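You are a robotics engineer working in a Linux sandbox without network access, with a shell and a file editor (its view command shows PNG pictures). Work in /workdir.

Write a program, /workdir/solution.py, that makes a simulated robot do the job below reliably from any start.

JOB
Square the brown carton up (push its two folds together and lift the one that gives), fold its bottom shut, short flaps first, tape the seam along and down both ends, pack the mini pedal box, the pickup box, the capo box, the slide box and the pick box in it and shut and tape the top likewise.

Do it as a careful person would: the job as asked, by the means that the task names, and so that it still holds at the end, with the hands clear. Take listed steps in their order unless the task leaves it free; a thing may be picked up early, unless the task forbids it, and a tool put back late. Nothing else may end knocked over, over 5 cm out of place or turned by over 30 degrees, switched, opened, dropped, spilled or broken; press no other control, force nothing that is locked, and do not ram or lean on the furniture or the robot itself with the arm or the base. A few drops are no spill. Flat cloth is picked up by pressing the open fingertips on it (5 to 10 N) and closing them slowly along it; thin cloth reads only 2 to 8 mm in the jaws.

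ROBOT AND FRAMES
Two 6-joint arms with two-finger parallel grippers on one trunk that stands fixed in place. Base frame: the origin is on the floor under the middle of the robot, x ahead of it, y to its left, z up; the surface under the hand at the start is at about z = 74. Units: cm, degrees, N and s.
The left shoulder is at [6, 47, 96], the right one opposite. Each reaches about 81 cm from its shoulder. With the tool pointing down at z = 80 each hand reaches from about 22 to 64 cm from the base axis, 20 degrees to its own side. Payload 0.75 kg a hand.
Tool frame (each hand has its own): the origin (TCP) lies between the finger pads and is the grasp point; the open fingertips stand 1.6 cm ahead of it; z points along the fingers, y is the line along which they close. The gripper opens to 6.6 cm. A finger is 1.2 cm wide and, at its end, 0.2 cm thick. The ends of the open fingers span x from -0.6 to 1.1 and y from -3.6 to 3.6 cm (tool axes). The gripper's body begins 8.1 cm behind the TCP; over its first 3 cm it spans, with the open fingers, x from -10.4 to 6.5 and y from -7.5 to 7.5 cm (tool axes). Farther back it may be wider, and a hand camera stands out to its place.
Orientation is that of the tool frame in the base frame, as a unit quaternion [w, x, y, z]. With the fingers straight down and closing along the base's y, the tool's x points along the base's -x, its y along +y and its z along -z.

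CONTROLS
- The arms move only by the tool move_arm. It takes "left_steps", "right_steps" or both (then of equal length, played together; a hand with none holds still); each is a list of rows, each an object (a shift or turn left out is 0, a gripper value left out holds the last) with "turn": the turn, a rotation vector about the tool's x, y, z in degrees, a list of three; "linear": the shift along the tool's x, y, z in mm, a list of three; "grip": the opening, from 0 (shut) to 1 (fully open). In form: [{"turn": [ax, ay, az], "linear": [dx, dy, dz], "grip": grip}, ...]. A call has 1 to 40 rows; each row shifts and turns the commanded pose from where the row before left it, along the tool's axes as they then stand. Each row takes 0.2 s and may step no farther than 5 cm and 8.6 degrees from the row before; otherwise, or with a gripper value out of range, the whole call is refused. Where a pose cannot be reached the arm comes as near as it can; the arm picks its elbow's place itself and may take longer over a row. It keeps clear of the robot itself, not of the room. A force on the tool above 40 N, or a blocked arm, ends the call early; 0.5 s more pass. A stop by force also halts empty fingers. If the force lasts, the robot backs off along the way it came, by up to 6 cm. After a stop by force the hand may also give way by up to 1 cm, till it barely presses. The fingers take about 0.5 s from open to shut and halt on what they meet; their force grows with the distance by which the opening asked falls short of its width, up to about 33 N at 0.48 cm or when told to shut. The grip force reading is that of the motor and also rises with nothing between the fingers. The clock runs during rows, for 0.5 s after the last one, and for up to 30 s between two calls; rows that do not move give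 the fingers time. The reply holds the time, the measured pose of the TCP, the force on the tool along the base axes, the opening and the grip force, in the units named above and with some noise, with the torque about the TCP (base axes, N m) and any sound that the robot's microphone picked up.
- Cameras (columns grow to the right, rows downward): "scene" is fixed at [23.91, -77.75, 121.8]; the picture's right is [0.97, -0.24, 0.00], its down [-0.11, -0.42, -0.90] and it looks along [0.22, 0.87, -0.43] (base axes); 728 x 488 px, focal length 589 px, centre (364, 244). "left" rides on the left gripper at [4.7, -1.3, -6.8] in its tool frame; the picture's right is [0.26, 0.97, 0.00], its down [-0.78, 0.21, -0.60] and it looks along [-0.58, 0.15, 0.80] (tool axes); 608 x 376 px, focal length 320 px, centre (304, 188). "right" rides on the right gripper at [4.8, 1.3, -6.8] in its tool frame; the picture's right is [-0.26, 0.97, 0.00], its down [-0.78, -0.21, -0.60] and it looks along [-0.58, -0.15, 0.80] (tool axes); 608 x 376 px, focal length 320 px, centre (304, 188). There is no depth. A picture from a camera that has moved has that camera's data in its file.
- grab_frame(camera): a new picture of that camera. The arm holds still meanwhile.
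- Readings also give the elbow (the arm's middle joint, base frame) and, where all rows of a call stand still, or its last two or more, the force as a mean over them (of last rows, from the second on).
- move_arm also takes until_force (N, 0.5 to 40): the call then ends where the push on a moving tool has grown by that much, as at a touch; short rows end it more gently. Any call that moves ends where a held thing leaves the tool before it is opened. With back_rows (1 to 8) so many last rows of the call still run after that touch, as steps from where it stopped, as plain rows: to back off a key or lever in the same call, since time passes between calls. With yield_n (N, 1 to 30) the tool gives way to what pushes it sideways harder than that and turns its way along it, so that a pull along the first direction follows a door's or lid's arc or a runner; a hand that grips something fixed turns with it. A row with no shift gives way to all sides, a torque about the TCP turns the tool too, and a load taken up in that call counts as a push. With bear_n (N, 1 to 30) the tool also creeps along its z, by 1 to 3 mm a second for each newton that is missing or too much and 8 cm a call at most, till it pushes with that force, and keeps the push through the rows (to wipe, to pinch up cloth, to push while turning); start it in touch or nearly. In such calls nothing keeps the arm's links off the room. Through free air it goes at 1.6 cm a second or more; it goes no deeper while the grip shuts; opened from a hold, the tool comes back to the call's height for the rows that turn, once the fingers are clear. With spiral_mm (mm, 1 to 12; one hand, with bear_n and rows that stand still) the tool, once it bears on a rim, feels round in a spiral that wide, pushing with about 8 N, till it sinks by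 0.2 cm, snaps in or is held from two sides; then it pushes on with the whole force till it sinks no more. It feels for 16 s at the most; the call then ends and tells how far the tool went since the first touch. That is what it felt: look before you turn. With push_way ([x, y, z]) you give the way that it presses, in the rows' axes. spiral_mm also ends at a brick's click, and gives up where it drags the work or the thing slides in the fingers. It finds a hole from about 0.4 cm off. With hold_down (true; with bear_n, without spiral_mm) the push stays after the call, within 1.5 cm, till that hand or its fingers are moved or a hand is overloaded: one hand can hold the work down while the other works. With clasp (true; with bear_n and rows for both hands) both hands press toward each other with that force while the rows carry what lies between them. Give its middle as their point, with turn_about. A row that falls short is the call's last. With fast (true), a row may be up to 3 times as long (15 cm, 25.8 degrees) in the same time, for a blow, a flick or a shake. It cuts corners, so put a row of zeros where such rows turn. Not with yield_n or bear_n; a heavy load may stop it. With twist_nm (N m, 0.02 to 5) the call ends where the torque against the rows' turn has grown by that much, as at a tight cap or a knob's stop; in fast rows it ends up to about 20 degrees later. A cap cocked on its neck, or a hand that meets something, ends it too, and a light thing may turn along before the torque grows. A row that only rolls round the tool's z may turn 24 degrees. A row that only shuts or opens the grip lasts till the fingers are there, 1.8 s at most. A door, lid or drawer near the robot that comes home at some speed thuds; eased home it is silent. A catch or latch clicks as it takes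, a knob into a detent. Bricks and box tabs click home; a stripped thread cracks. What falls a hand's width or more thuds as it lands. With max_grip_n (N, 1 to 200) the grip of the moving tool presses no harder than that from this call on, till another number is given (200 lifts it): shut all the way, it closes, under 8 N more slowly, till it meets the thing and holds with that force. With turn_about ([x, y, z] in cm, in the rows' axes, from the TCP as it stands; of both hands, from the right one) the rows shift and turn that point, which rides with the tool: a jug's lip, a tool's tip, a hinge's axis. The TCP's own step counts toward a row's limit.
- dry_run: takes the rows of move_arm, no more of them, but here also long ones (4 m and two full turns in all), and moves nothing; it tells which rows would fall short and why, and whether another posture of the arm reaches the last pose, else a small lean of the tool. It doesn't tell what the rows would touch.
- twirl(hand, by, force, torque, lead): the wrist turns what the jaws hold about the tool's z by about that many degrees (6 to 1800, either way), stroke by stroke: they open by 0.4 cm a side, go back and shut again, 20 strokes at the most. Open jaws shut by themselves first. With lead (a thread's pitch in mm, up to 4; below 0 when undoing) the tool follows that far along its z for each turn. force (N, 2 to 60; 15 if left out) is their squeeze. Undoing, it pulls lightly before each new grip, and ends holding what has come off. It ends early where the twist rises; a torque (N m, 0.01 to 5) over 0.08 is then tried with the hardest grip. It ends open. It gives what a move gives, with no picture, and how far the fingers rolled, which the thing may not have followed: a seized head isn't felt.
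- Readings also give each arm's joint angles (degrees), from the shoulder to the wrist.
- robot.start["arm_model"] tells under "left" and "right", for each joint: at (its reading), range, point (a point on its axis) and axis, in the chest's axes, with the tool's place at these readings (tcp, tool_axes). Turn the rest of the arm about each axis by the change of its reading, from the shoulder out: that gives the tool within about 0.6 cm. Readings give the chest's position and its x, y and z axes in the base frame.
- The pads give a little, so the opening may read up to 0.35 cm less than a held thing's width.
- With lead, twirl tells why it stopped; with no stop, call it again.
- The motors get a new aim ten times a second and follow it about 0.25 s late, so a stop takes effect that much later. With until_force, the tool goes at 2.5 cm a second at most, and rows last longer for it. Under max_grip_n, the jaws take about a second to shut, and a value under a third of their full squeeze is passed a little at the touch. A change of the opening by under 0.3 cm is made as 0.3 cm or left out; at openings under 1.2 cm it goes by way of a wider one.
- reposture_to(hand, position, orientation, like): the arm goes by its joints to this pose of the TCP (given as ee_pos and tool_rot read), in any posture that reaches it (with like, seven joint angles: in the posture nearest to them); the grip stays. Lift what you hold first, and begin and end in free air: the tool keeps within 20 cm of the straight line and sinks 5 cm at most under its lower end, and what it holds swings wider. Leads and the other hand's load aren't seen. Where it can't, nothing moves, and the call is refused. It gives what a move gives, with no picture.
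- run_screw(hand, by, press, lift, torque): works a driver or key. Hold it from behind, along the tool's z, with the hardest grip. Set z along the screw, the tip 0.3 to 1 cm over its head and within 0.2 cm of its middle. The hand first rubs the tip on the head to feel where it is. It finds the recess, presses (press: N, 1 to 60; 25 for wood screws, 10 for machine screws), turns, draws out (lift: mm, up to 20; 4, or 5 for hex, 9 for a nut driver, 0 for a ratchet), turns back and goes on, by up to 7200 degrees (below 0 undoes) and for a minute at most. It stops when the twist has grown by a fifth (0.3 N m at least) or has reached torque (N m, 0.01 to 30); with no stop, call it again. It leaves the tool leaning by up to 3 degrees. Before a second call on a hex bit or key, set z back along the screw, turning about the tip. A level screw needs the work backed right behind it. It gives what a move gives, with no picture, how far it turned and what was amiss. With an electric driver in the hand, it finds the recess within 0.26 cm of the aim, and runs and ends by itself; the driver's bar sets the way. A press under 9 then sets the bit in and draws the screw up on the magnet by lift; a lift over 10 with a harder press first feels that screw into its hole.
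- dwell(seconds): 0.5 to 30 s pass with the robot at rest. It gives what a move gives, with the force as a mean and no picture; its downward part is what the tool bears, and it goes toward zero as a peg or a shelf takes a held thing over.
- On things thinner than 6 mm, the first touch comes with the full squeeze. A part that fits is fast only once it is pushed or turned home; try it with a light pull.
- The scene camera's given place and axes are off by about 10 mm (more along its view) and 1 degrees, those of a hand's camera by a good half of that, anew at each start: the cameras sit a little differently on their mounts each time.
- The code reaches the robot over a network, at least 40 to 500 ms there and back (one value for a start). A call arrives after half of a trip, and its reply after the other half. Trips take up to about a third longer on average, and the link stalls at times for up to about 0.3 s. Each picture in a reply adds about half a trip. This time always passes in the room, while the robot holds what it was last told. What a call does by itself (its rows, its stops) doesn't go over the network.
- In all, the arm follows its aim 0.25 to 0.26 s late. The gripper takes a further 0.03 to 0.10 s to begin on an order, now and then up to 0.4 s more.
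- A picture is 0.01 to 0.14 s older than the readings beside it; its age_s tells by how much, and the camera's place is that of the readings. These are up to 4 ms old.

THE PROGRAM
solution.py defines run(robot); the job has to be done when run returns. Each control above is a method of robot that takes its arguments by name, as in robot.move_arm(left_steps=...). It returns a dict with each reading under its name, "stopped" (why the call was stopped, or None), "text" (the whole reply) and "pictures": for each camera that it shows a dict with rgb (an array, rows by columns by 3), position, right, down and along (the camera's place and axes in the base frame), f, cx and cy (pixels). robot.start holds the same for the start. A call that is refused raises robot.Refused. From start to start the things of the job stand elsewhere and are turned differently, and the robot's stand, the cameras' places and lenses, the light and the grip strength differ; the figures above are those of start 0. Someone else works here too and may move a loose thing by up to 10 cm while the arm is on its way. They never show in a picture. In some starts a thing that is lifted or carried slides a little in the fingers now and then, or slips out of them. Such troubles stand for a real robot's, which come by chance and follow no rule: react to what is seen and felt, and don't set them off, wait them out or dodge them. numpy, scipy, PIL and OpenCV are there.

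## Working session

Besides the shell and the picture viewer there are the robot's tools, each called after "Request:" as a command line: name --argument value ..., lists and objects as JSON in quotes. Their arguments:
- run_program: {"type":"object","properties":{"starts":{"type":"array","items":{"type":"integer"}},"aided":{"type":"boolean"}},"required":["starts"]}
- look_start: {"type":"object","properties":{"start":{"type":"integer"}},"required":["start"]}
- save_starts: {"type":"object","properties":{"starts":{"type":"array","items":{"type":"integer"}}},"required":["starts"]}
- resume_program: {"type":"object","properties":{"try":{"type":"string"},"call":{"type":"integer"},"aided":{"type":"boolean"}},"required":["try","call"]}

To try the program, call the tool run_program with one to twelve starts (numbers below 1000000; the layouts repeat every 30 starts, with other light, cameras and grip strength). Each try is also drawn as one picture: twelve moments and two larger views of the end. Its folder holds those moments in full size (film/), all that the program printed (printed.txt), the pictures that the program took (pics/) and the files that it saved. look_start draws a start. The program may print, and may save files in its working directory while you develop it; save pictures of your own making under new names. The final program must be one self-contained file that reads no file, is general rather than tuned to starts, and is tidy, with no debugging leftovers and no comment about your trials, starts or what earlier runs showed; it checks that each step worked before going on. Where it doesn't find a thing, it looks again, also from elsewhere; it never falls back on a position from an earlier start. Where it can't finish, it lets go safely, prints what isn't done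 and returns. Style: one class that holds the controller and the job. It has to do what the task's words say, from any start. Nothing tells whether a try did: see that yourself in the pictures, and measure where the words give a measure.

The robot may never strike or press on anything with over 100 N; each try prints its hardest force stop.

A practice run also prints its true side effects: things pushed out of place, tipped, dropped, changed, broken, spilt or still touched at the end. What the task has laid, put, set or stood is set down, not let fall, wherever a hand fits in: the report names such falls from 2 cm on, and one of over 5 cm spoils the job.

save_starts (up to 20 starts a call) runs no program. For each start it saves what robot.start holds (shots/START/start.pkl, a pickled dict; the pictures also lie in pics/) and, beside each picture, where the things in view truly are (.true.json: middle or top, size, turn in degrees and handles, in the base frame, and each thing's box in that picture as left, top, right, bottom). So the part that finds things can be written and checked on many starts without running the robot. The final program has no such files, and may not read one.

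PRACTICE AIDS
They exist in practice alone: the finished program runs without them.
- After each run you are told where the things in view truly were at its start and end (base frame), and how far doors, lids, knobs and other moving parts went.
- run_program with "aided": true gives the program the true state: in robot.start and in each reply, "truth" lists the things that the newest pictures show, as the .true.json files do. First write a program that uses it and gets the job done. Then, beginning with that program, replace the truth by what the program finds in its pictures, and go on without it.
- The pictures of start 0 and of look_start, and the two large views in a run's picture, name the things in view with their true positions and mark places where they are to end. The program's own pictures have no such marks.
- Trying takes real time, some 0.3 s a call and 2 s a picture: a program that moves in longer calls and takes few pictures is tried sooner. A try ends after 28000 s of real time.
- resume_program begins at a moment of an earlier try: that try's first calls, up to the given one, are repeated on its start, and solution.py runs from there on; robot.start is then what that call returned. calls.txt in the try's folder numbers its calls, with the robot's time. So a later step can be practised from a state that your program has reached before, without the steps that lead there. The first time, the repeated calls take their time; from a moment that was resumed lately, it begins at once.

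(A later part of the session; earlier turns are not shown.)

```bash
cd /workdir; ls; ls dev tmp | head -120; ls runs | tail -5
```

```text
__pycache__
dev
last.sh
mk.sh
pics
runs
shots
solution.py
start0
tmp
dev:
ba.py
base.py
cal0.py
dev2.py
e1.py
e10.py
e11.py
e12.py
e13.py
e14.py
e15.py
e16.py
e17.py
e18.py
e19.py
e2.py
e20.py
e21.py
e22.py
e23.py
e24.py
e25.py
e26.py
e27.py
e3.py
e4.py
e5.py
e6.py
e7.py
e8.py
e9.py
h.py
kin.py

tmp:
a1.py
a2.py
a3.py
a4.py
a5.py
a6.py
crop.py
k1.py
lib.py
mock.py
rect.py
s.png
sheet.py
t.py
v.py
035_start0
036_start0
037_start0
038_start0
039_start0
```

```bash
cd /workdir; cat dev/base.py; cat dev/dev2.py; cat dev/h.py
```

```text
import numpy as np, json, pickle, time, os
import cv2
from scipy.spatial.transform import Rotation as Rot
np.set_printoptions(precision=2, suppress=True, linewidth=200)
HANDS = ('left', 'right')
SIDE = {'left': -1.0, 'right': 1.0}
SHOULDER = {'left': np.array([6., 47., 96.]), 'right': np.array([6., -47., 96.])}
LIM = np.radians([[-175, 175], [-104, 70], [2, 178], [-175, 175], [-105, 126], [-175, 175]])
def V(*a): return np.array(a, float)
def unit(v): v = np.asarray(v, float); return v / np.linalg.norm(v)
def Rz(a): c, s = np.cos(a), np.sin(a); return np.array([[c, -s, 0], [s, c, 0], [0, 0, 1.]])
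def Ry(a): c, s = np.cos(a), np.sin(a); return np.array([[c, 0, s], [0, 1., 0], [-s, 0, c]])
def Rx(a): c, s = np.cos(a), np.sin(a); return np.array([[1., 0, 0], [0, c, -s], [0, s, c]])
def expm(v): return Rot.from_rotvec(v).as_matrix()
def logm(R): return Rot.from_matrix(R).as_rotvec()
def Rq(q): return Rot.from_quat([q[1], q[2], q[3], q[0]]).as_matrix()
def frame(z, y):
    z = unit(z); y = np.array(y, float); y = unit(y - z * (y @ z))
    return np.c_[np.cross(y, z), y, z]
def framex(z, x):
    z = unit(z); x = np.array(x, float); x = unit(x - z * (x @ z))
    return np.c_[x, np.cross(z, x), z]
def fk(h, a):
    R1 = Rz(a[0]); R3 = R1 @ Ry(a[1] + a[2])
    w = SHOULDER[h] + R1 @ Ry(a[1]) @ V(5.95, 0, 30) + R3[:, 2] * 30
    R = R3 @ Rz(a[3]) @ Ry(a[4]) @ Rz(a[5])
    return w + R[:, 2] * 19.97, R
def ik(h, p, R, near=None):
    w = p - R[:, 2] * 19.97 - SHOULDER[h]
    a0 = np.arctan2(w[1], w[0]); r = np.hypot(w[0], w[1]); d = np.hypot(r, w[2])
    L1 = np.hypot(5.95, 30); off = np.arctan2(5.95, 30)
    c = (d * d - L1 * L1 - 900) / (60 * L1)
    if abs(c) > 1: return None
    e = np.arccos(c)
    a1 = np.arctan2(r, w[2]) - np.arctan2(30 * np.sin(e), L1 + 30 * np.cos(e)) - off
    a2 = e + off
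    M = (Rz(a0) @ Ry(a1 + a2)).T @ R
    sols = []
    for s in (1, -1):
        sols.append(V(a0, a1, a2, np.arctan2(s * M[1, 2], s * M[0, 2]), s * np.arccos(np.clip(M[2, 2], -1, 1)), np.arctan2(s * M[2, 1], -s * M[2, 0])))
    if near is None: return sols[0]
    for s in sols: s[[3, 5]] += np.round((near[[3, 5]] - s[[3, 5]]) / (2 * np.pi)) * 2 * np.pi
    return min(sols, key=lambda s: np.abs(s - near).sum())
def jac(h, a):
    R1 = Rz(a[0]); R2 = R1 @ Ry(a[1]); R3 = R1 @ Ry(a[1] + a[2]); R4 = R3 @ Rz(a[3]); R5 = R4 @ Ry(a[4])
    S = SHOULDER[h]; E = S + R2 @ V(5.95, 0, 30); W = E + R3[:, 2] * 30; T = W + R5[:, 2] * 19.97
    ax = [V(0, 0, 1), R1[:, 1], R1[:, 1], R3[:, 2], R4[:, 1], R5[:, 2]]; pt = [S, S, E, W, W, W]
    return np.array([np.r_[np.cross(x, T - p), x] for x, p in zip(ax, pt)]).T
def angles(h, r):
    q = np.radians(np.array(r[h + '_joint angles'])[[0, 1, 3, 4, 5, 6]]); s = SIDE[h]
    return q * V(s, 1, 1, s, 1, s)
def pose(h, r): return np.array(r[h + '_ee_pos'], float), Rq(r[h + '_tool_rot'])

class Dev:
    def __init__(s, robot, cmd=None):
        s.robot = robot; s.r = robot.start; s.log = []
        s.cmd = cmd or {h: pose(h, s.r) for h in HANDS}
        s.truth = {}
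        s.note(s.r)
    def note(s, o):
        for t in o.get('truth', []): s.truth[t['name'].replace('brown carton ', '')] = t
    def save(s):
        pickle.dump(s.log, open('log.pkl', 'wb'))
    def rows(s, h, way, n):
        p0, R0 = s.cmd[h]; rows = []
        for (p, R), k in zip(way, n):
            rv = logm(R0.T @ R); Rc = R0
            for i in range(k):
                rows.append({'linear': [float(x) for x in Rc.T @ (p - p0) / k * 10], 'turn': [float(x) for x in np.degrees(rv / k)]})
                Rc = Rc @ expm(rv / k)
            p0, R0 = p, R
        return rows
    def go(s, left=None, right=None, step=3., ang=7., lgrip=None, rgrip=None, hold=0, quiet=False, **kw):
        ways = {h: (w if isinstance(w, list) else [w]) for h, w in (('left', left), ('right', right)) if w is not None}
        grips = {'left': lgrip, 'right': rgrip}
        m = max([len(w) for w in ways.values()] + [1])
        for h in HANDS:
            if grips[h] is not None and h not in ways: ways[h] = [s.cmd[h]] * m
        ways = {h: [(np.array(p, float), R) for p, R in w] for h, w in ways.items()}
        n = np.ones(m, int)
        for h, w in ways.items():
            p0, R0 = s.cmd[h]
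            for i, (p, R) in enumerate(w):
                n[i] = max(n[i], np.ceil(np.linalg.norm(p - p0) / step - 1e-6), np.ceil(np.degrees(np.linalg.norm(logm(R0.T @ R))) / ang - 1e-6)); p0, R0 = p, R
        rows = {h: s.rows(h, w, n) + [{} for _ in range(hold)] for h, w in ways.items()}
        for h in rows:
            if grips[h] is not None: rows[h][0]['grip'] = float(grips[h])
        N = sum(n) + hold
        for i in range(0, N, 40):
            o = s.robot.move_arm(**{h + '_steps': r[i:i + 40] for h, r in rows.items()}, **kw)
            if o['stopped']: break
        for h, w in ways.items(): s.cmd[h] = w[-1]
        s.r = o; s.note(o)
        if o['stopped']:
            print('STOPPED', o['stopped'])
            for h in ways: s.cmd[h] = pose(h, o)
        s.log.append({'kind': 'move', 'cmd': dict(s.cmd), 'r': {k: v for k, v in o.items() if k != 'pictures'}})
        if not quiet:
            for h in ways:
                p, R = pose(h, o); pc, Rc = ways[h][-1]
                print(f"{o['time_s']:.1f} {h[0]} cmd", pc, 'err', p - pc, 'rot', np.degrees(logm(R @ Rc.T)).round(1), 'F', o[h + '_wrist_force'], 'w', o[h + '_grip_width'], 'q', np.degrees(angles(h, o)).round(0).astype(int))
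        known = ('time_s', 'left', 'right', 'chest')
        ex = [l for l in o['text'].split('\n') if not l.startswith(known)]
        if ex: print('   ', ex)
        return o
    def pic(s, cam):
        o = s.robot.grab_frame(camera=cam); s.note(o)
        s.log.append({'kind': 'pic', 'cam': cam, 'pic': o['pictures'][cam], 'cmd': dict(s.cmd), 'truth': o.get('truth'), 'r': {k: v for k, v in s.r.items() if k != 'pictures'}})
        return o['pictures'][cam]
CAM = {'left': (V(4.7, -1.3, -6.8), np.c_[V(.26, .97, 0), V(-.78, .21, -.6), V(-.58, .15, .8)]),
       'right': (V(4.8, 1.3, -6.8), np.c_[V(-.26, .97, 0), V(-.78, -.21, -.6), V(-.58, -.15, .8)])}
def look_pose(h, eye, at, right):
    z = unit(np.array(at, float) - eye); Rc = framex(z, right)
    u, _, vt = np.linalg.svd(CAM[h][1]); R = Rc @ (u @ vt).T
    return np.array(eye, float) - R @ CAM[h][0], R
import glob
def camR(p):
    u,_,vt=np.linalg.svd(np.c_[p['right'],p['down'],p['along']]); return u@vt
FRIC = np.radians([0.12, 0.85, 0.45, 0.15, 0.35, 0.3]); BIAS = np.radians([0, 0.2, 0.3, 0, 0, 0])
class Dev2:
    """goal[h]: true joint angles wanted; qc[h]: commanded joint angles"""
    def __init__(s, robot, cal):
        s.robot = robot; s.r = robot.start; s.log = []; s.cal = cal; s.truth = {}; s.states = {}; s.ncall = 0; s.mem = {}
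        s.goal = {h: s.q(h) for h in HANDS}; s.cmd = {h: pose(h, s.r) for h in HANDS}
        s.dir = {h: np.zeros(6) for h in HANDS}; s.trim = {h: np.zeros(6) for h in HANDS}
        if s.r.get('time_s', 1) > 0:
            for f in sorted(glob.glob('/workdir/runs/*/states.pkl'))[::-1]:
                st = pickle.load(open(f, 'rb'))
                k = [k for k in st if abs(k[0] - s.key()[0]) < 0.25 and np.abs(np.array(k[1:]) - s.key()[1:]).max() < 0.15]
                if k:
                    s.goal, s.cmd, s.dir, s.trim, s.mem, s.ncall = st[k[-1]]; print('resumed from', f, s.ncall); break
            else: print('NO STATE FOUND')
        else:
            for h in HANDS:
                a = angles(h, s.r); m = np.array(s.r[h + '_tool_rot']); s.cmd[h] = (s.cmd[h][0], np.diag([-1., 1, -1]))
        s.note(s.r)
    def key(s): return (s.r['time_s'], *s.r['left_ee_pos'], *s.r['right_ee_pos'])
    def note(s, o):
        if o.get('truth'): s.last_truth = o['truth']
        for t in o.get('truth', []): s.truth[t['name'].replace('brown carton ', '')] = t
    def save(s):
        pickle.dump(s.log, open('log.pkl', 'wb')); pickle.dump(s.states, open('states.pkl', 'wb'))
    def q(s, h):
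        a = angles(h, s.r); b = ik(h, *pose(h, s.r), a)
        return (a if b is None or np.abs(a - b).max() > 0.01 else b) + np.radians(s.cal[h][:6])
    def at(s, h): return fk(h, s.q(h))
    def want(s, h): return fk(h, s.goal[h])
    def call(s, name, **kw):
        o = getattr(s.robot, name)(**kw); s.ncall += 1; s.note(o)
        if 'time_s' in o: s.r = o
        return o
    def go(s, left=None, right=None, step=3., ang=7., lgrip=None, rgrip=None, hold=0, quiet=False, fric=1., sync=False, **kw):
        import copy
        ways = {h: (w if isinstance(w, list) else [w]) for h, w in (('left', left), ('right', right)) if w is not None}
        grips = {'left': lgrip, 'right': rgrip}
        m = max([len(w) for w in ways.values()] + [1])
        for h in HANDS:
            if grips[h] is not None and h not in ways: ways[h] = [s.want(h)] * m
        ways = {h: [(np.array(p, float), R) for p, R in w] for h, w in ways.items()}
        n = np.ones(m, int)
        for h, w in ways.items():
            p0, R0 = s.want(h)
            for i, (p, R) in enumerate(w):
                n[i] = max(n[i], np.ceil(np.linalg.norm(p - p0) / step - 1e-6), np.ceil(np.degrees(np.linalg.norm(logm(R0.T @ R))) / ang - 1e-6)); p0, R0 = p, R
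        rows = {}; hist = {}
        for h, w in ways.items():
            p0, R0 = s.want(h); a0 = s.goal[h]; pc, Rc = s.cmd[h]; rows[h] = []; hist[h] = []; dr = s.dir[h]
            for (p, R), k in zip(w, n):
                rv = logm(R0.T @ R)
                for i in range(1, k + 1):
                    a = ik(h, p0 + (p - p0) * i / k, R0 @ expm(rv * i / k), a0)
                    if a is None or (a < LIM[:, 0]).any() or (a > LIM[:, 1]).any():
                        raise RuntimeError(f'unreachable {h} {p} {None if a is None else np.degrees(a)}')
                    dr = np.clip(dr + (a - a0) / np.radians(0.15), -1, 1); a0 = a
                    pn, Rn = fk(h, a - np.radians(s.cal[h][:6]) + fric * dr * FRIC - BIAS + s.trim[h])
                    d = Rc.T @ (pn - pc); t = logm(Rc.T @ Rn)
                    d *= min(1, 4.95 / (np.linalg.norm(d) + 1e-9)); t *= min(1, np.radians(8.5) / (np.linalg.norm(t) + 1e-9))
                    rows[h].append({'linear': [float(x) for x in d * 10], 'turn': [float(x) for x in np.degrees(t)]})
                    pc, Rc = pc + Rc @ d, Rc @ expm(t); hist[h].append((a, (pc, Rc), dr))
                p0, R0 = p, R
            rows[h] += [{} for _ in range(hold)]
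            if grips[h] is not None: rows[h][0]['grip'] = float(grips[h])
        N = sum(n) + hold
        for i in range(0, N, 40):
            o = s.call('move_arm', **{h + '_steps': r[i:i + 40] for h, r in rows.items()}, **kw)
            if o['stopped']: break
        for h in ways: s.goal[h], s.cmd[h], s.dir[h] = hist[h][-1]
        if o['stopped']:
            import re
            k = i + int(re.search(r'row (\d+)', o['stopped']).group(1)); print('STOPPED', o['stopped'][:70])
            for h in HANDS: s.cmd[h] = pose(h, o)
            for h in ways: s.goal[h], _, s.dir[h] = hist[h][min(k, len(hist[h])) - 1]
            if 'left the tool' in o['stopped'] and k < len(hist[h]):
                return s.go(**{h: [fk(h, x[0]) for x in hist[h][k:]] for h in ways}, step=step, ang=ang, quiet=quiet, **kw)
            if 'left the tool' not in o['stopped']:
                for h in ways: s.goal[h] = s.q(h); s.dir[h] = np.zeros(6)
        if sync and not o['stopped']:
            for h in ways: s.cmd[h] = fk(h, s.q(h) - np.radians(s.cal[h][:6]) + fric * s.dir[h] * FRIC - BIAS)
        s.states[s.key()] = copy.deepcopy((s.goal, s.cmd, s.dir, s.trim, s.mem, s.ncall))
        s.log.append({'kind': 'move', 'cmd': dict(s.cmd), 'goal': dict(s.goal), 'dir': dict(s.dir), 'r': {k: v for k, v in o.items() if k != 'pictures'}})
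        if not quiet:
            for h in ways:
                p, R = s.at(h); pc, Rc = ways[h][-1]
                print(f"#{s.ncall} {h[0]}", pc.round(1), 'err', (p - pc).round(1), 'rot', np.degrees(logm(R @ Rc.T)).round(1), 'F', np.round(o[h + '_wrist_force']).astype(int), 'w', o[h + '_grip_width'], 'q', np.degrees(angles(h, o)).round(0).astype(int))
        ex = [l for l in o['text'].split('\n') if not l.startswith(('time_s', 'left_', 'right_', 'chest', 'left joints allow', 'right joints allow', 'stops so far', 'stopped in'))]
        if ex: print('   ', ex)
        if 'out of reach' in o['text']: raise RuntimeError('fell short')
        return o
    def jgo(s, left=None, right=None, flip={}, **kw):
        W = {h: w for h, w in (('left', left), ('right', right)) if w is not None}; A = {}
        for h, (p, R) in W.items():
            a = ik(h, np.array(p, float), R)
            if a is None: raise RuntimeError('unreachable ' + h)
            b = a + V(0, 0, 0, np.pi, -2 * a[4], np.pi); b[[3, 5]] = (b[[3, 5]] + np.pi) % (2 * np.pi) - np.pi
            ok = [x for x in (a, b) if (x > LIM[:, 0]).all() and (x < LIM[:, 1]).all()]
            A[h] = (b if flip[h] else a) if h in flip else min(ok, key=lambda x: np.abs(x - s.goal[h]).sum())
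        for h in A:
            if A[h][4] * s.goal[h][4] < 0: s.repost(h, A[h])
        n = int(max(np.abs(A[h] - s.goal[h]).max() for h in A) / np.radians(5)) + 2
        return s.go(**{h: [fk(h, s.goal[h] + (A[h] - s.goal[h]) * i / n) for i in range(1, n + 1)] for h in A}, sync=True, **kw)
    def repost(s, h, a):
        dr = np.clip((a - s.goal[h]) / np.radians(.15), -1, 1); b = a - np.radians(s.cal[h][:6]) + dr * FRIC - BIAS; p, R = fk(h, b); x, y, z, w = Rot.from_matrix(R).as_quat()
        like = np.insert(np.degrees(b) * V(SIDE[h], 1, 1, SIDE[h], 1, SIDE[h]), 2, 0)
        o = s.call('reposture_to', hand=h, position=p.tolist(), orientation=[float(w), float(x), float(y), float(z)], like=like.tolist())
        s.goal[h], s.cmd[h], s.dir[h] = a, pose(h, o), dr; print('   repost', h, np.degrees(s.q(h) - a).round(1), o['stopped'], [l for l in o['text'].split('\n') if not l.startswith(('time', 'left_', 'right_', 'chest', 'left joints', 'right joints'))])
    def fix(s, *hands, **kw):
        return s.go(**{h: s.want(h) for h in hands}, sync=True, **kw)
    def rel(s, dl=None, dr=None, **kw):
        return s.go(**{h: (s.want(h)[0] + x, s.want(h)[1]) for h, x in (('left', dl), ('right', dr)) if x is not None}, **kw)
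    def joints(s, h, p, R, near=None, **kw):
        a = ik(h, np.array(p, float), R, s.goal[h] if near is None else near); a0 = s.goal[h]
        n = int(np.ceil(np.abs(a - a0).max() / np.radians(5))) + 1
        return s.go(**{h: [fk(h, a0 + (a - a0) * i / n) for i in range(1, n + 1)]}, **kw)
    def pic(s, cam):
        o = s.call('grab_frame', camera=cam); pic = o['pictures'][cam]; C, R = pic['position'], camR(pic)
        if cam != 'scene':
            p, Rt = pose(cam, s.r); y = s.cal[cam]; cp = Rt.T @ (C - p); cR = Rt.T @ R; p, Rt = s.at(cam)
            C, R = p + Rt @ (cp + y[6:9]), Rt @ expm(np.radians(y[9:12])) @ cR
        from PIL import Image
        Image.fromarray(pic['rgb']).save(f'p{s.ncall:03d}{cam[0]}.png')
        s.log.append({'kind': 'pic', 'n': s.ncall, 'cam': cam, 'pic': pic, 'C': C, 'R': R, 'at': {h: s.at(h) for h in HANDS}, 'truth': o.get('truth'), 'r': {k: v for k, v in s.r.items() if k != 'pictures'}})
        return pic
    def st(s):
        T = s.truth; c = T.get('brown carton', {})
        print('   carton', c.get('centre'), 'yaw', c.get('yaw'), 'tilt', c.get('tilt'), 'walls', [T.get(k + ' wall', {}).get('now') for k in ('right', 'back', 'left')],
              'bot', [T.get(k + ' bottom flap', {}).get('now') for k in ('left', 'right', 'front', 'back')], 'top', [T.get(k + ' top flap', {}).get('now') for k in ('left', 'right', 'front', 'back')])
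def run(robot):
    d = Dev2(robot, CAL0)
    try: exp(d)
    except Exception:
        import traceback; print(traceback.format_exc()[-700:])
    d.save()
UP = V(0,0,1)
def tipped(p, R): return (np.array(p,float) - R @ V(0.25,0,1.6), R)
def lean(dirn, deg):
    a = np.radians(deg); z = unit(dirn)*np.sin(a) - UP*np.cos(a)
    return framex(z, -unit(dirn)*np.cos(a) - UP*np.sin(a))
def show(d, cam='scene'): d.pic(cam); d.st()
def gun_of(d):
    t = d.truth['red tape gun']; return t['centre'], t['yaw'], t['tilt'], t.get('handles')
ROLLER = V(14,-5.05,0)
def grip_in_gun(x=-5.5, phi=25, z=-0.2):
    a = np.radians(phi)
    return V(x,-1.6,z), framex(V(np.sin(a),0,-np.cos(a)), V(-np.cos(a),0,-np.sin(a)))
def gun_frame(t, elev):
    """t: travel direction; elev: handle's angle above the travel direction"""
    a = np.radians(elev); gx = -(unit(t)*np.cos(a) + UP*np.sin(a)); gz = np.cross(UP, unit(t))
    return np.c_[gx, np.cross(gz, gx), gz]
def hand_for(roller, G, grip): return (roller + G @ (grip[0] - ROLLER), G @ grip[1])
def inhand(d):
    """grip (p,R of the tool in the gun frame) from truth, assuming the closing axis is the gun's y"""
    t = d.truth['red tape gun']; c = np.array(t['centre']); hd = np.array(t['handles'][0]); p, R = d.at('right')
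    w = R.T @ (c - hd)      # gun (9.4,1.6,0) in tool axes
    gy = V(0, np.sign(w[1]), 0); gx = unit(V(w[0], 0, w[2])); G = R @ np.c_[gx, gy, np.cross(gx, gy)]
    g = (G.T @ (p - c), G.T @ R)
    print('   inhand', g[0].round(1), 'phi', np.degrees(np.arctan2(g[1][0,2], -g[1][2,2])).round(1), 'wy', w[1].round(1), 'roller', (c + G @ ROLLER).round(1))
    return g
def extra(d):
    print('   ', [(k, {a: b for a, b in t.items() if a not in ('name', 'box')}) for k, t in d.truth.items() if 'tape' in k and 'gun' not in k])
def carton(d):
    """centre of the tube, u (front wall's length), v (toward the top flaps), w (along the end walls), from truth"""
    T = d.truth; now = {t['name'].replace('brown carton ', ''): t for t in d.last_truth}
    v = -unit(np.mean([now[k + ' wall']['axis'] for k in ('left', 'right', 'back') if k + ' wall' in now], 0))
    u = unit(np.mean([np.array(now[k]['axis']) * s for k, s in (('front bottom flap', -1), ('front top flap', 1), ('back bottom flap', 1), ('back top flap', -1)) if k in now], 0))
    n = np.cross(u, v); k = [k for k in ('right wall', 'left wall') if k in now][0]; a = np.radians(now[k]['now']); w = u*np.cos(a) + n*np.sin(a)
    c = np.array(now[k]['centre']) + u * (10.8 if k == 'left wall' else -10.8)
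    return c, u, v, w
def clasp_hands(c, M, gap, tau=(32, 32), th=90, off=1.5, psi=45):
    """M=[u, f, up] at the start of a quarter turn; the side toward -f comes up"""
    u, f, n = M.T; a = np.radians(th); w = u*np.cos(a) + n*np.sin(a); e = u*np.sin(a) - n*np.cos(a); out = {}
    m = w*np.cos(np.radians(psi)) - f*np.sin(np.radians(psi))
    for h, t in zip(HANDS, np.radians(tau)):
        s = SIDE[h]; z = -s*e*np.cos(t) - m*np.sin(t); R = framex(z, -m)
        out[h] = (c + w*off + s*u*11 + s*e*(.38 + gap) - R @ V(.25 - .6*np.tanh(t*8), 0, 1.6), R)
    return out
def branch(h, poses):
    best = None
    for flip in (False, True):
        a = ik(h, *poses[0])
        if a is None: raise RuntimeError(f'unreachable {h} start')
        if flip: a = a + V(0, 0, 0, np.pi, -2 * a[4], np.pi); a[[3, 5]] = (a[[3, 5]] + np.pi) % (2 * np.pi) - np.pi
        m = 9
        for p, R in poses:
            a = ik(h, p, R, a)
            if a is None: raise RuntimeError(f'unreachable {h} {p}')
            m = min(m, (a - LIM[:, 0]).min(), (LIM[:, 1] - a).min())
        m = min(m, 0.3) - 0.01 * flip
        if best is None or m > best[0]: best = (m, flip)
    return best[1]
def quarter(d, c, M, th, W, yaw, sq=-1.):
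    u = M[:,0]; dy = np.radians(yaw) - np.arctan2(u[1], u[0]); t0 = V(32 - (90-th)*.7, 32 + (90-th)*.7)
    def at(f): return clasp_hands(c + UP*4*(1-f) + (W + UP*2 - c)*f + UP*3*np.sin(np.pi*f), Rz(dy*f) @ expm(-u*np.pi/2*f) @ M, sq, t0*(1-f), th + (90-th)*min(1, 2*f))
    way = [at(f) for f in np.linspace(0,1,17)]; H = clasp_hands(c + UP*12, M, 7, t0, th)
    d.jgo(**H, flip={h: branch(h, [H[h]] + [x[h] for x in way]) for h in HANDS}, lgrip=1, rgrip=1)
    d.go(**clasp_hands(c, M, 2, t0, th), step=1.5, quiet=True); d.go(**clasp_hands(c, M, sq, t0, th), step=.7); show(d)
    d.go(**way[0], step=1, quiet=True)
    d.go(**{h: [x[h] for x in way[1:]] for h in HANDS}); show(d)
    Me = Rz(dy) @ expm(-u*np.pi/2) @ M
    d.go(**clasp_hands(W, Me, sq, (0,0)), step=.7); show(d)
    d.go(**clasp_hands(W, Me, 4, (0,0)), step=1, quiet=True); show(d); print(carton(d))
def cradle(O, u, th, lam, g, press=0.):
    t, l = np.radians(th), np.radians(lam)
    K = O + u*(11 + 16*np.cos(t)) + UP*(.35 + 16*np.sin(t) - press); e = u*np.cos(t) + UP*np.sin(t); n = u*np.sin(t) - UP*np.cos(t)
    z = -u*np.sin(l) - UP*np.cos(l); y = -u*np.cos(l) + UP*np.sin(l)
    drop = g*np.sin(l) - .38
    if lam < 90 - th: tip = K + n*.38 + z*(drop - .38*np.cos(t))/np.cos(l)
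    else: tip = K + n*.38 - e*(drop - .38*np.cos(t))/np.sin(t)
    return tipped(tip + y*g/2, frame(z, y))
def stop_pose(O, u, s, z, ln):
    RL = lean(u, ln); low = RL @ V(.85, 0, 1.6); fr = RL @ V(-.35, 0, 1.6)
    return O + u*(s - fr@u) + UP*(z - low[2]), RL
def hinge(d, name):
    """middle of a flap's hinge, direction of the open flap, inward direction"""
    t = d.truth[name + ' flap']; ax = unit(t['axis']); P = np.array(t['pivot']); r = np.array(t['centre']) - P; r = unit(r - ax*(r@ax))
    o = expm(-ax*np.radians(t['now'])) @ r
    return P, o, np.cross(ax, o)
def flap_tip(P, o, n, ang, r):
    a = np.radians(ang); return P + (o*np.cos(a) + n*np.sin(a))*r - (n*np.cos(a) - o*np.sin(a))*.4
def standing(d, end='bottom'):
    """centre at the short hinges' height, u (toward the right wall), from truth"""
    L, R = hinge(d, 'left ' + end)[0], hinge(d, 'right ' + end)[0]; u = R - L; u[2] = 0
    return (L + R)/2, unit(u)
def az(deg): return V(np.cos(np.radians(deg)), np.sin(np.radians(deg)), 0)
def qs(d, H): print({h: None if (a := ik(h, *H[h])) is None else np.degrees(a).round().astype(int).tolist() for h in H})
def pick_gun(d):
    G = Rz(np.radians(-13)); O = V(43.3,-41.7,76.9); g = grip_in_gun(); p, R = O + G@g[0], G@g[1]
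    d.jgo(right=(p + UP*22 - G[:,0]*3, R), rgrip=.7, flip={'right': False}, quiet=True); d.go(right=(p - R[:,2]*6, R), sync=True, quiet=True)
    d.go(right=(p, R), step=1.5, quiet=True); d.go(rgrip=0, hold=4, quiet=True); d.go(right=(p+UP*15, R), step=1.5, sync=True, quiet=True)
GRIP = grip_in_gun(-5.1, 40.5, .3); GRIP = (V(-5.1,-2.1,.3), GRIP[1])
def words(d): print('   ', [(k, {a: b for a, b in t.items() if a not in ('name', 'box')}) for k, t in d.truth.items() if 'tape' in k and 'gun' not in k])
def roller(d):
    t = d.truth['red tape gun']; cc = np.array(t['centre']); hd = np.array(t['handles'][0]); p, R = d.at('right'); w = R.T @ (cc - hd)
    gy = V(0, np.sign(w[1]), 0); gx = unit(V(w[0], 0, w[2])); return cc + R @ np.c_[gx, gy, np.cross(gx, gy)] @ ROLLER
def standing(d, end='bottom'):
    """centre at the upper short hinges' height, u (toward the right wall), from truth"""
    now = {t['name'].replace('brown carton ', ''): t for t in d.last_truth}
    ax = [np.array(now[k]['axis']) * s for k, s in (('front bottom flap', -1), ('front top flap', 1), ('back bottom flap', 1), ('back top flap', -1)) if k in now]
    u = np.mean(ax, 0); u[2] = 0; u = unit(u)
    c = np.mean([np.array(now[k]['centre']) + u*s for k, s in (('left wall', 11.15), ('right wall', -11.15)) if k in now], 0)
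    return c + UP*4.7, u
```

```bash
cd /workdir; cat dev/e27.py; cat dev/e26.py; ls runs/039_start0; cat runs/039_start0/printed.txt | cut -c1-260 | tail -50
```

```text
def exp(d):
    d.pic('scene'); c, u = standing(d); c = c + UP*.8; t = -u; g = inhand(d); M = np.c_[u, UP, np.cross(UP, u)]
    def go(*W, pic=False, yaw=0, **k):
        d.go(right=[hand_for(c + u*s + UP*z, gun_frame(Rz(np.radians(yaw)) @ t, el), g) for s, z, el in W], step=.8, ang=4, quiet=True, **k)
        print(d.ncall, W[-1], yaw, 'F', np.round(d.r['right_wrist_force']), 'T', d.r['right_ft_torque'])
        if pic: d.pic('scene'); T = d.truth; print('  ', M.T @ (roller(d) - c), 'carton', T['brown carton']['centre'])
    d.rel(dl=-UP*2 + u*.7)
    go((15,-5,88), (14.5,-5,102)); go((13.3,-5,102))
    for s in (12,11,10,9): go((s,-5,102), pic=s==9)
    for y in (5, 10, -5, -10): go((9.5,-5,102), yaw=y)
    go((9,-5,102)); go((9,-1,102), pic=True)
def exp(d):
    d.pic('scene'); c, u = standing(d); c = c + UP*.8; t = -u; g = inhand(d); M = np.c_[u, UP, np.cross(UP, u)]
    def go(*W, pic=True, **k):
        d.go(right=[hand_for(c + u*s + UP*z, gun_frame(t, el), g) for s, z, el in W], step=.8, ang=4, quiet=True, **k)
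        if pic: d.pic('scene'); T = d.truth; print(d.ncall, W[-1], M.T @ (roller(d) - c), 'F', np.round(d.r['right_wrist_force']), 'carton', T['brown carton']['centre'], T['front bottom flap']['now'], T['back bottom flap']['now'])
    go((15,-5,88), (14,-5,104), pic=False); go((11.2,-5,104)); go((11.2,-2,104)); go((11.2,.3,104), (10.6,1.2,104), (9.8,1.2,100)); go((9,.7,95), (8,.5,90), (3,.5,90))
    d.rel(dl=UP*3, quiet=True); d.rel(dl=UP*5 + t*15, quiet=True); go((2,.5,90)); go((-3,.5,100)); go((-3,.5,120)); go((-3,.8,135)); go((-3,1.2,150)); go((-3,5,150))
calls.txt
film
film.png
log.pkl
p137s.png
p145s.png
p152s.png
pics
printed.txt
solution.py
states.pkl
resumed from /workdir/runs/034_start0/states.pkl 136
   inhand [-5.  -1.8  0.4] phi 41.4 wy 1.6 roller [ 39.9 -23.3  87.4]
#138 l [38.8 -5.4 90.5] err [ 0.2 -0.5  3.4] rot [-3.2 -1.3  0.4] F [-5  7 14] w 2.93 q [-50  33  77 -46  35  69]
139 (14.5, -5, 102) 0 F [ 8.  8. -0.] T [-0.15, 0.18, -0.15]
140 (13.3, -5, 102) 0 F [-7. -6. -8.] T [0.22, -0.15, 0.17]
141 (12, -5, 102) 0 F [-5. -8. -9.] T [0.05, -0.12, 0.14]
142 (11, -5, 102) 0 F [ -7. -13.  -8.] T [-0.33, -0.12, 0.25]
143 (10, -5, 102) 0 F [ -6. -12.  -8.] T [-0.58, -0.12, 0.2]
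144 (9, -5, 102) 0 F [ -6. -14.  -7.] T [-0.73, -0.11, 0.21]
   [11.47 -5.73  0.31] carton [31.0, -9.7, 87.1]
146 (9.5, -5, 102) 5 F [ 9.  5. -2.] T [-0.88, 0.22, -0.24]
147 (9.5, -5, 102) 10 F [-10.  -9.  -8.] T [-1.02, 0.15, -0.11]
148 (9.5, -5, 102) -5 F [ -6. -12.  -7.] T [-0.43, -0.04, 0.32]
149 (9.5, -5, 102) -10 F [ -4. -13.  -8.] T [-0.53, -0.03, 0.31]
150 (9, -5, 102) 0 F [ 8.  6. -2.] T [-1.13, 0.12, -0.26]
    ['heard: rip']
151 (9, -1, 102) 0 F [  3.  -3. -13.] T [-0.62, -0.24, 0.14]
   [11.27 -1.78 -0.27] carton [31.0, -9.7, 87.1]
```

View /workdir/start0/pics/000_scene.png

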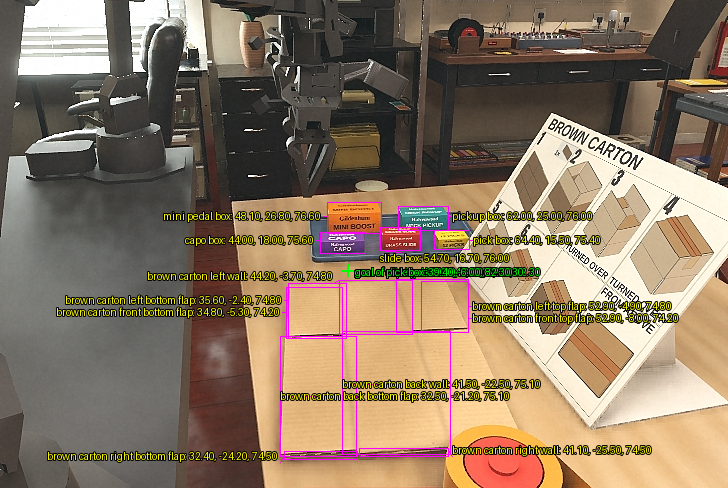

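```bash
cd /workdir; cat tmp/crop.py; python tmp/crop.py 150 80 600 420 2 2 'p1[45]*s.png'
```

```text
import sys,glob,cv2,numpy as np
run=sorted(glob.glob('/workdir/runs/*'))[-1]
x0,y0,x1,y1,cols=map(int,sys.argv[1:6]); sc=float(sys.argv[6])
fs=[f for p in sys.argv[7:] for f in sorted(glob.glob(p if p.startswith('/') else run+'/'+p))]
ims=[]
for f in fs:
    im=cv2.resize(cv2.imread(f)[y0:y1,x0:x1],None,fx=sc,fy=sc,interpolation=cv2.INTER_CUBIC); cv2.putText(im,f.split('/')[-1][:-4],(3,14),0,.5,(0,255,255),1); ims.append(im)
h=max(i.shape[0] for i in ims); w=max(i.shape[1] for i in ims)
ims=[np.pad(i,((0,h-i.shape[0]),(0,w-i.shape[1]),(0,0))) for i in ims]
while len(ims)%cols: ims.append(ims[0]*0)
cv2.imwrite('/workdir/tmp/s.png',np.vstack([np.hstack(ims[i:i+cols]) for i in range(0,len(ims),cols)]))
```

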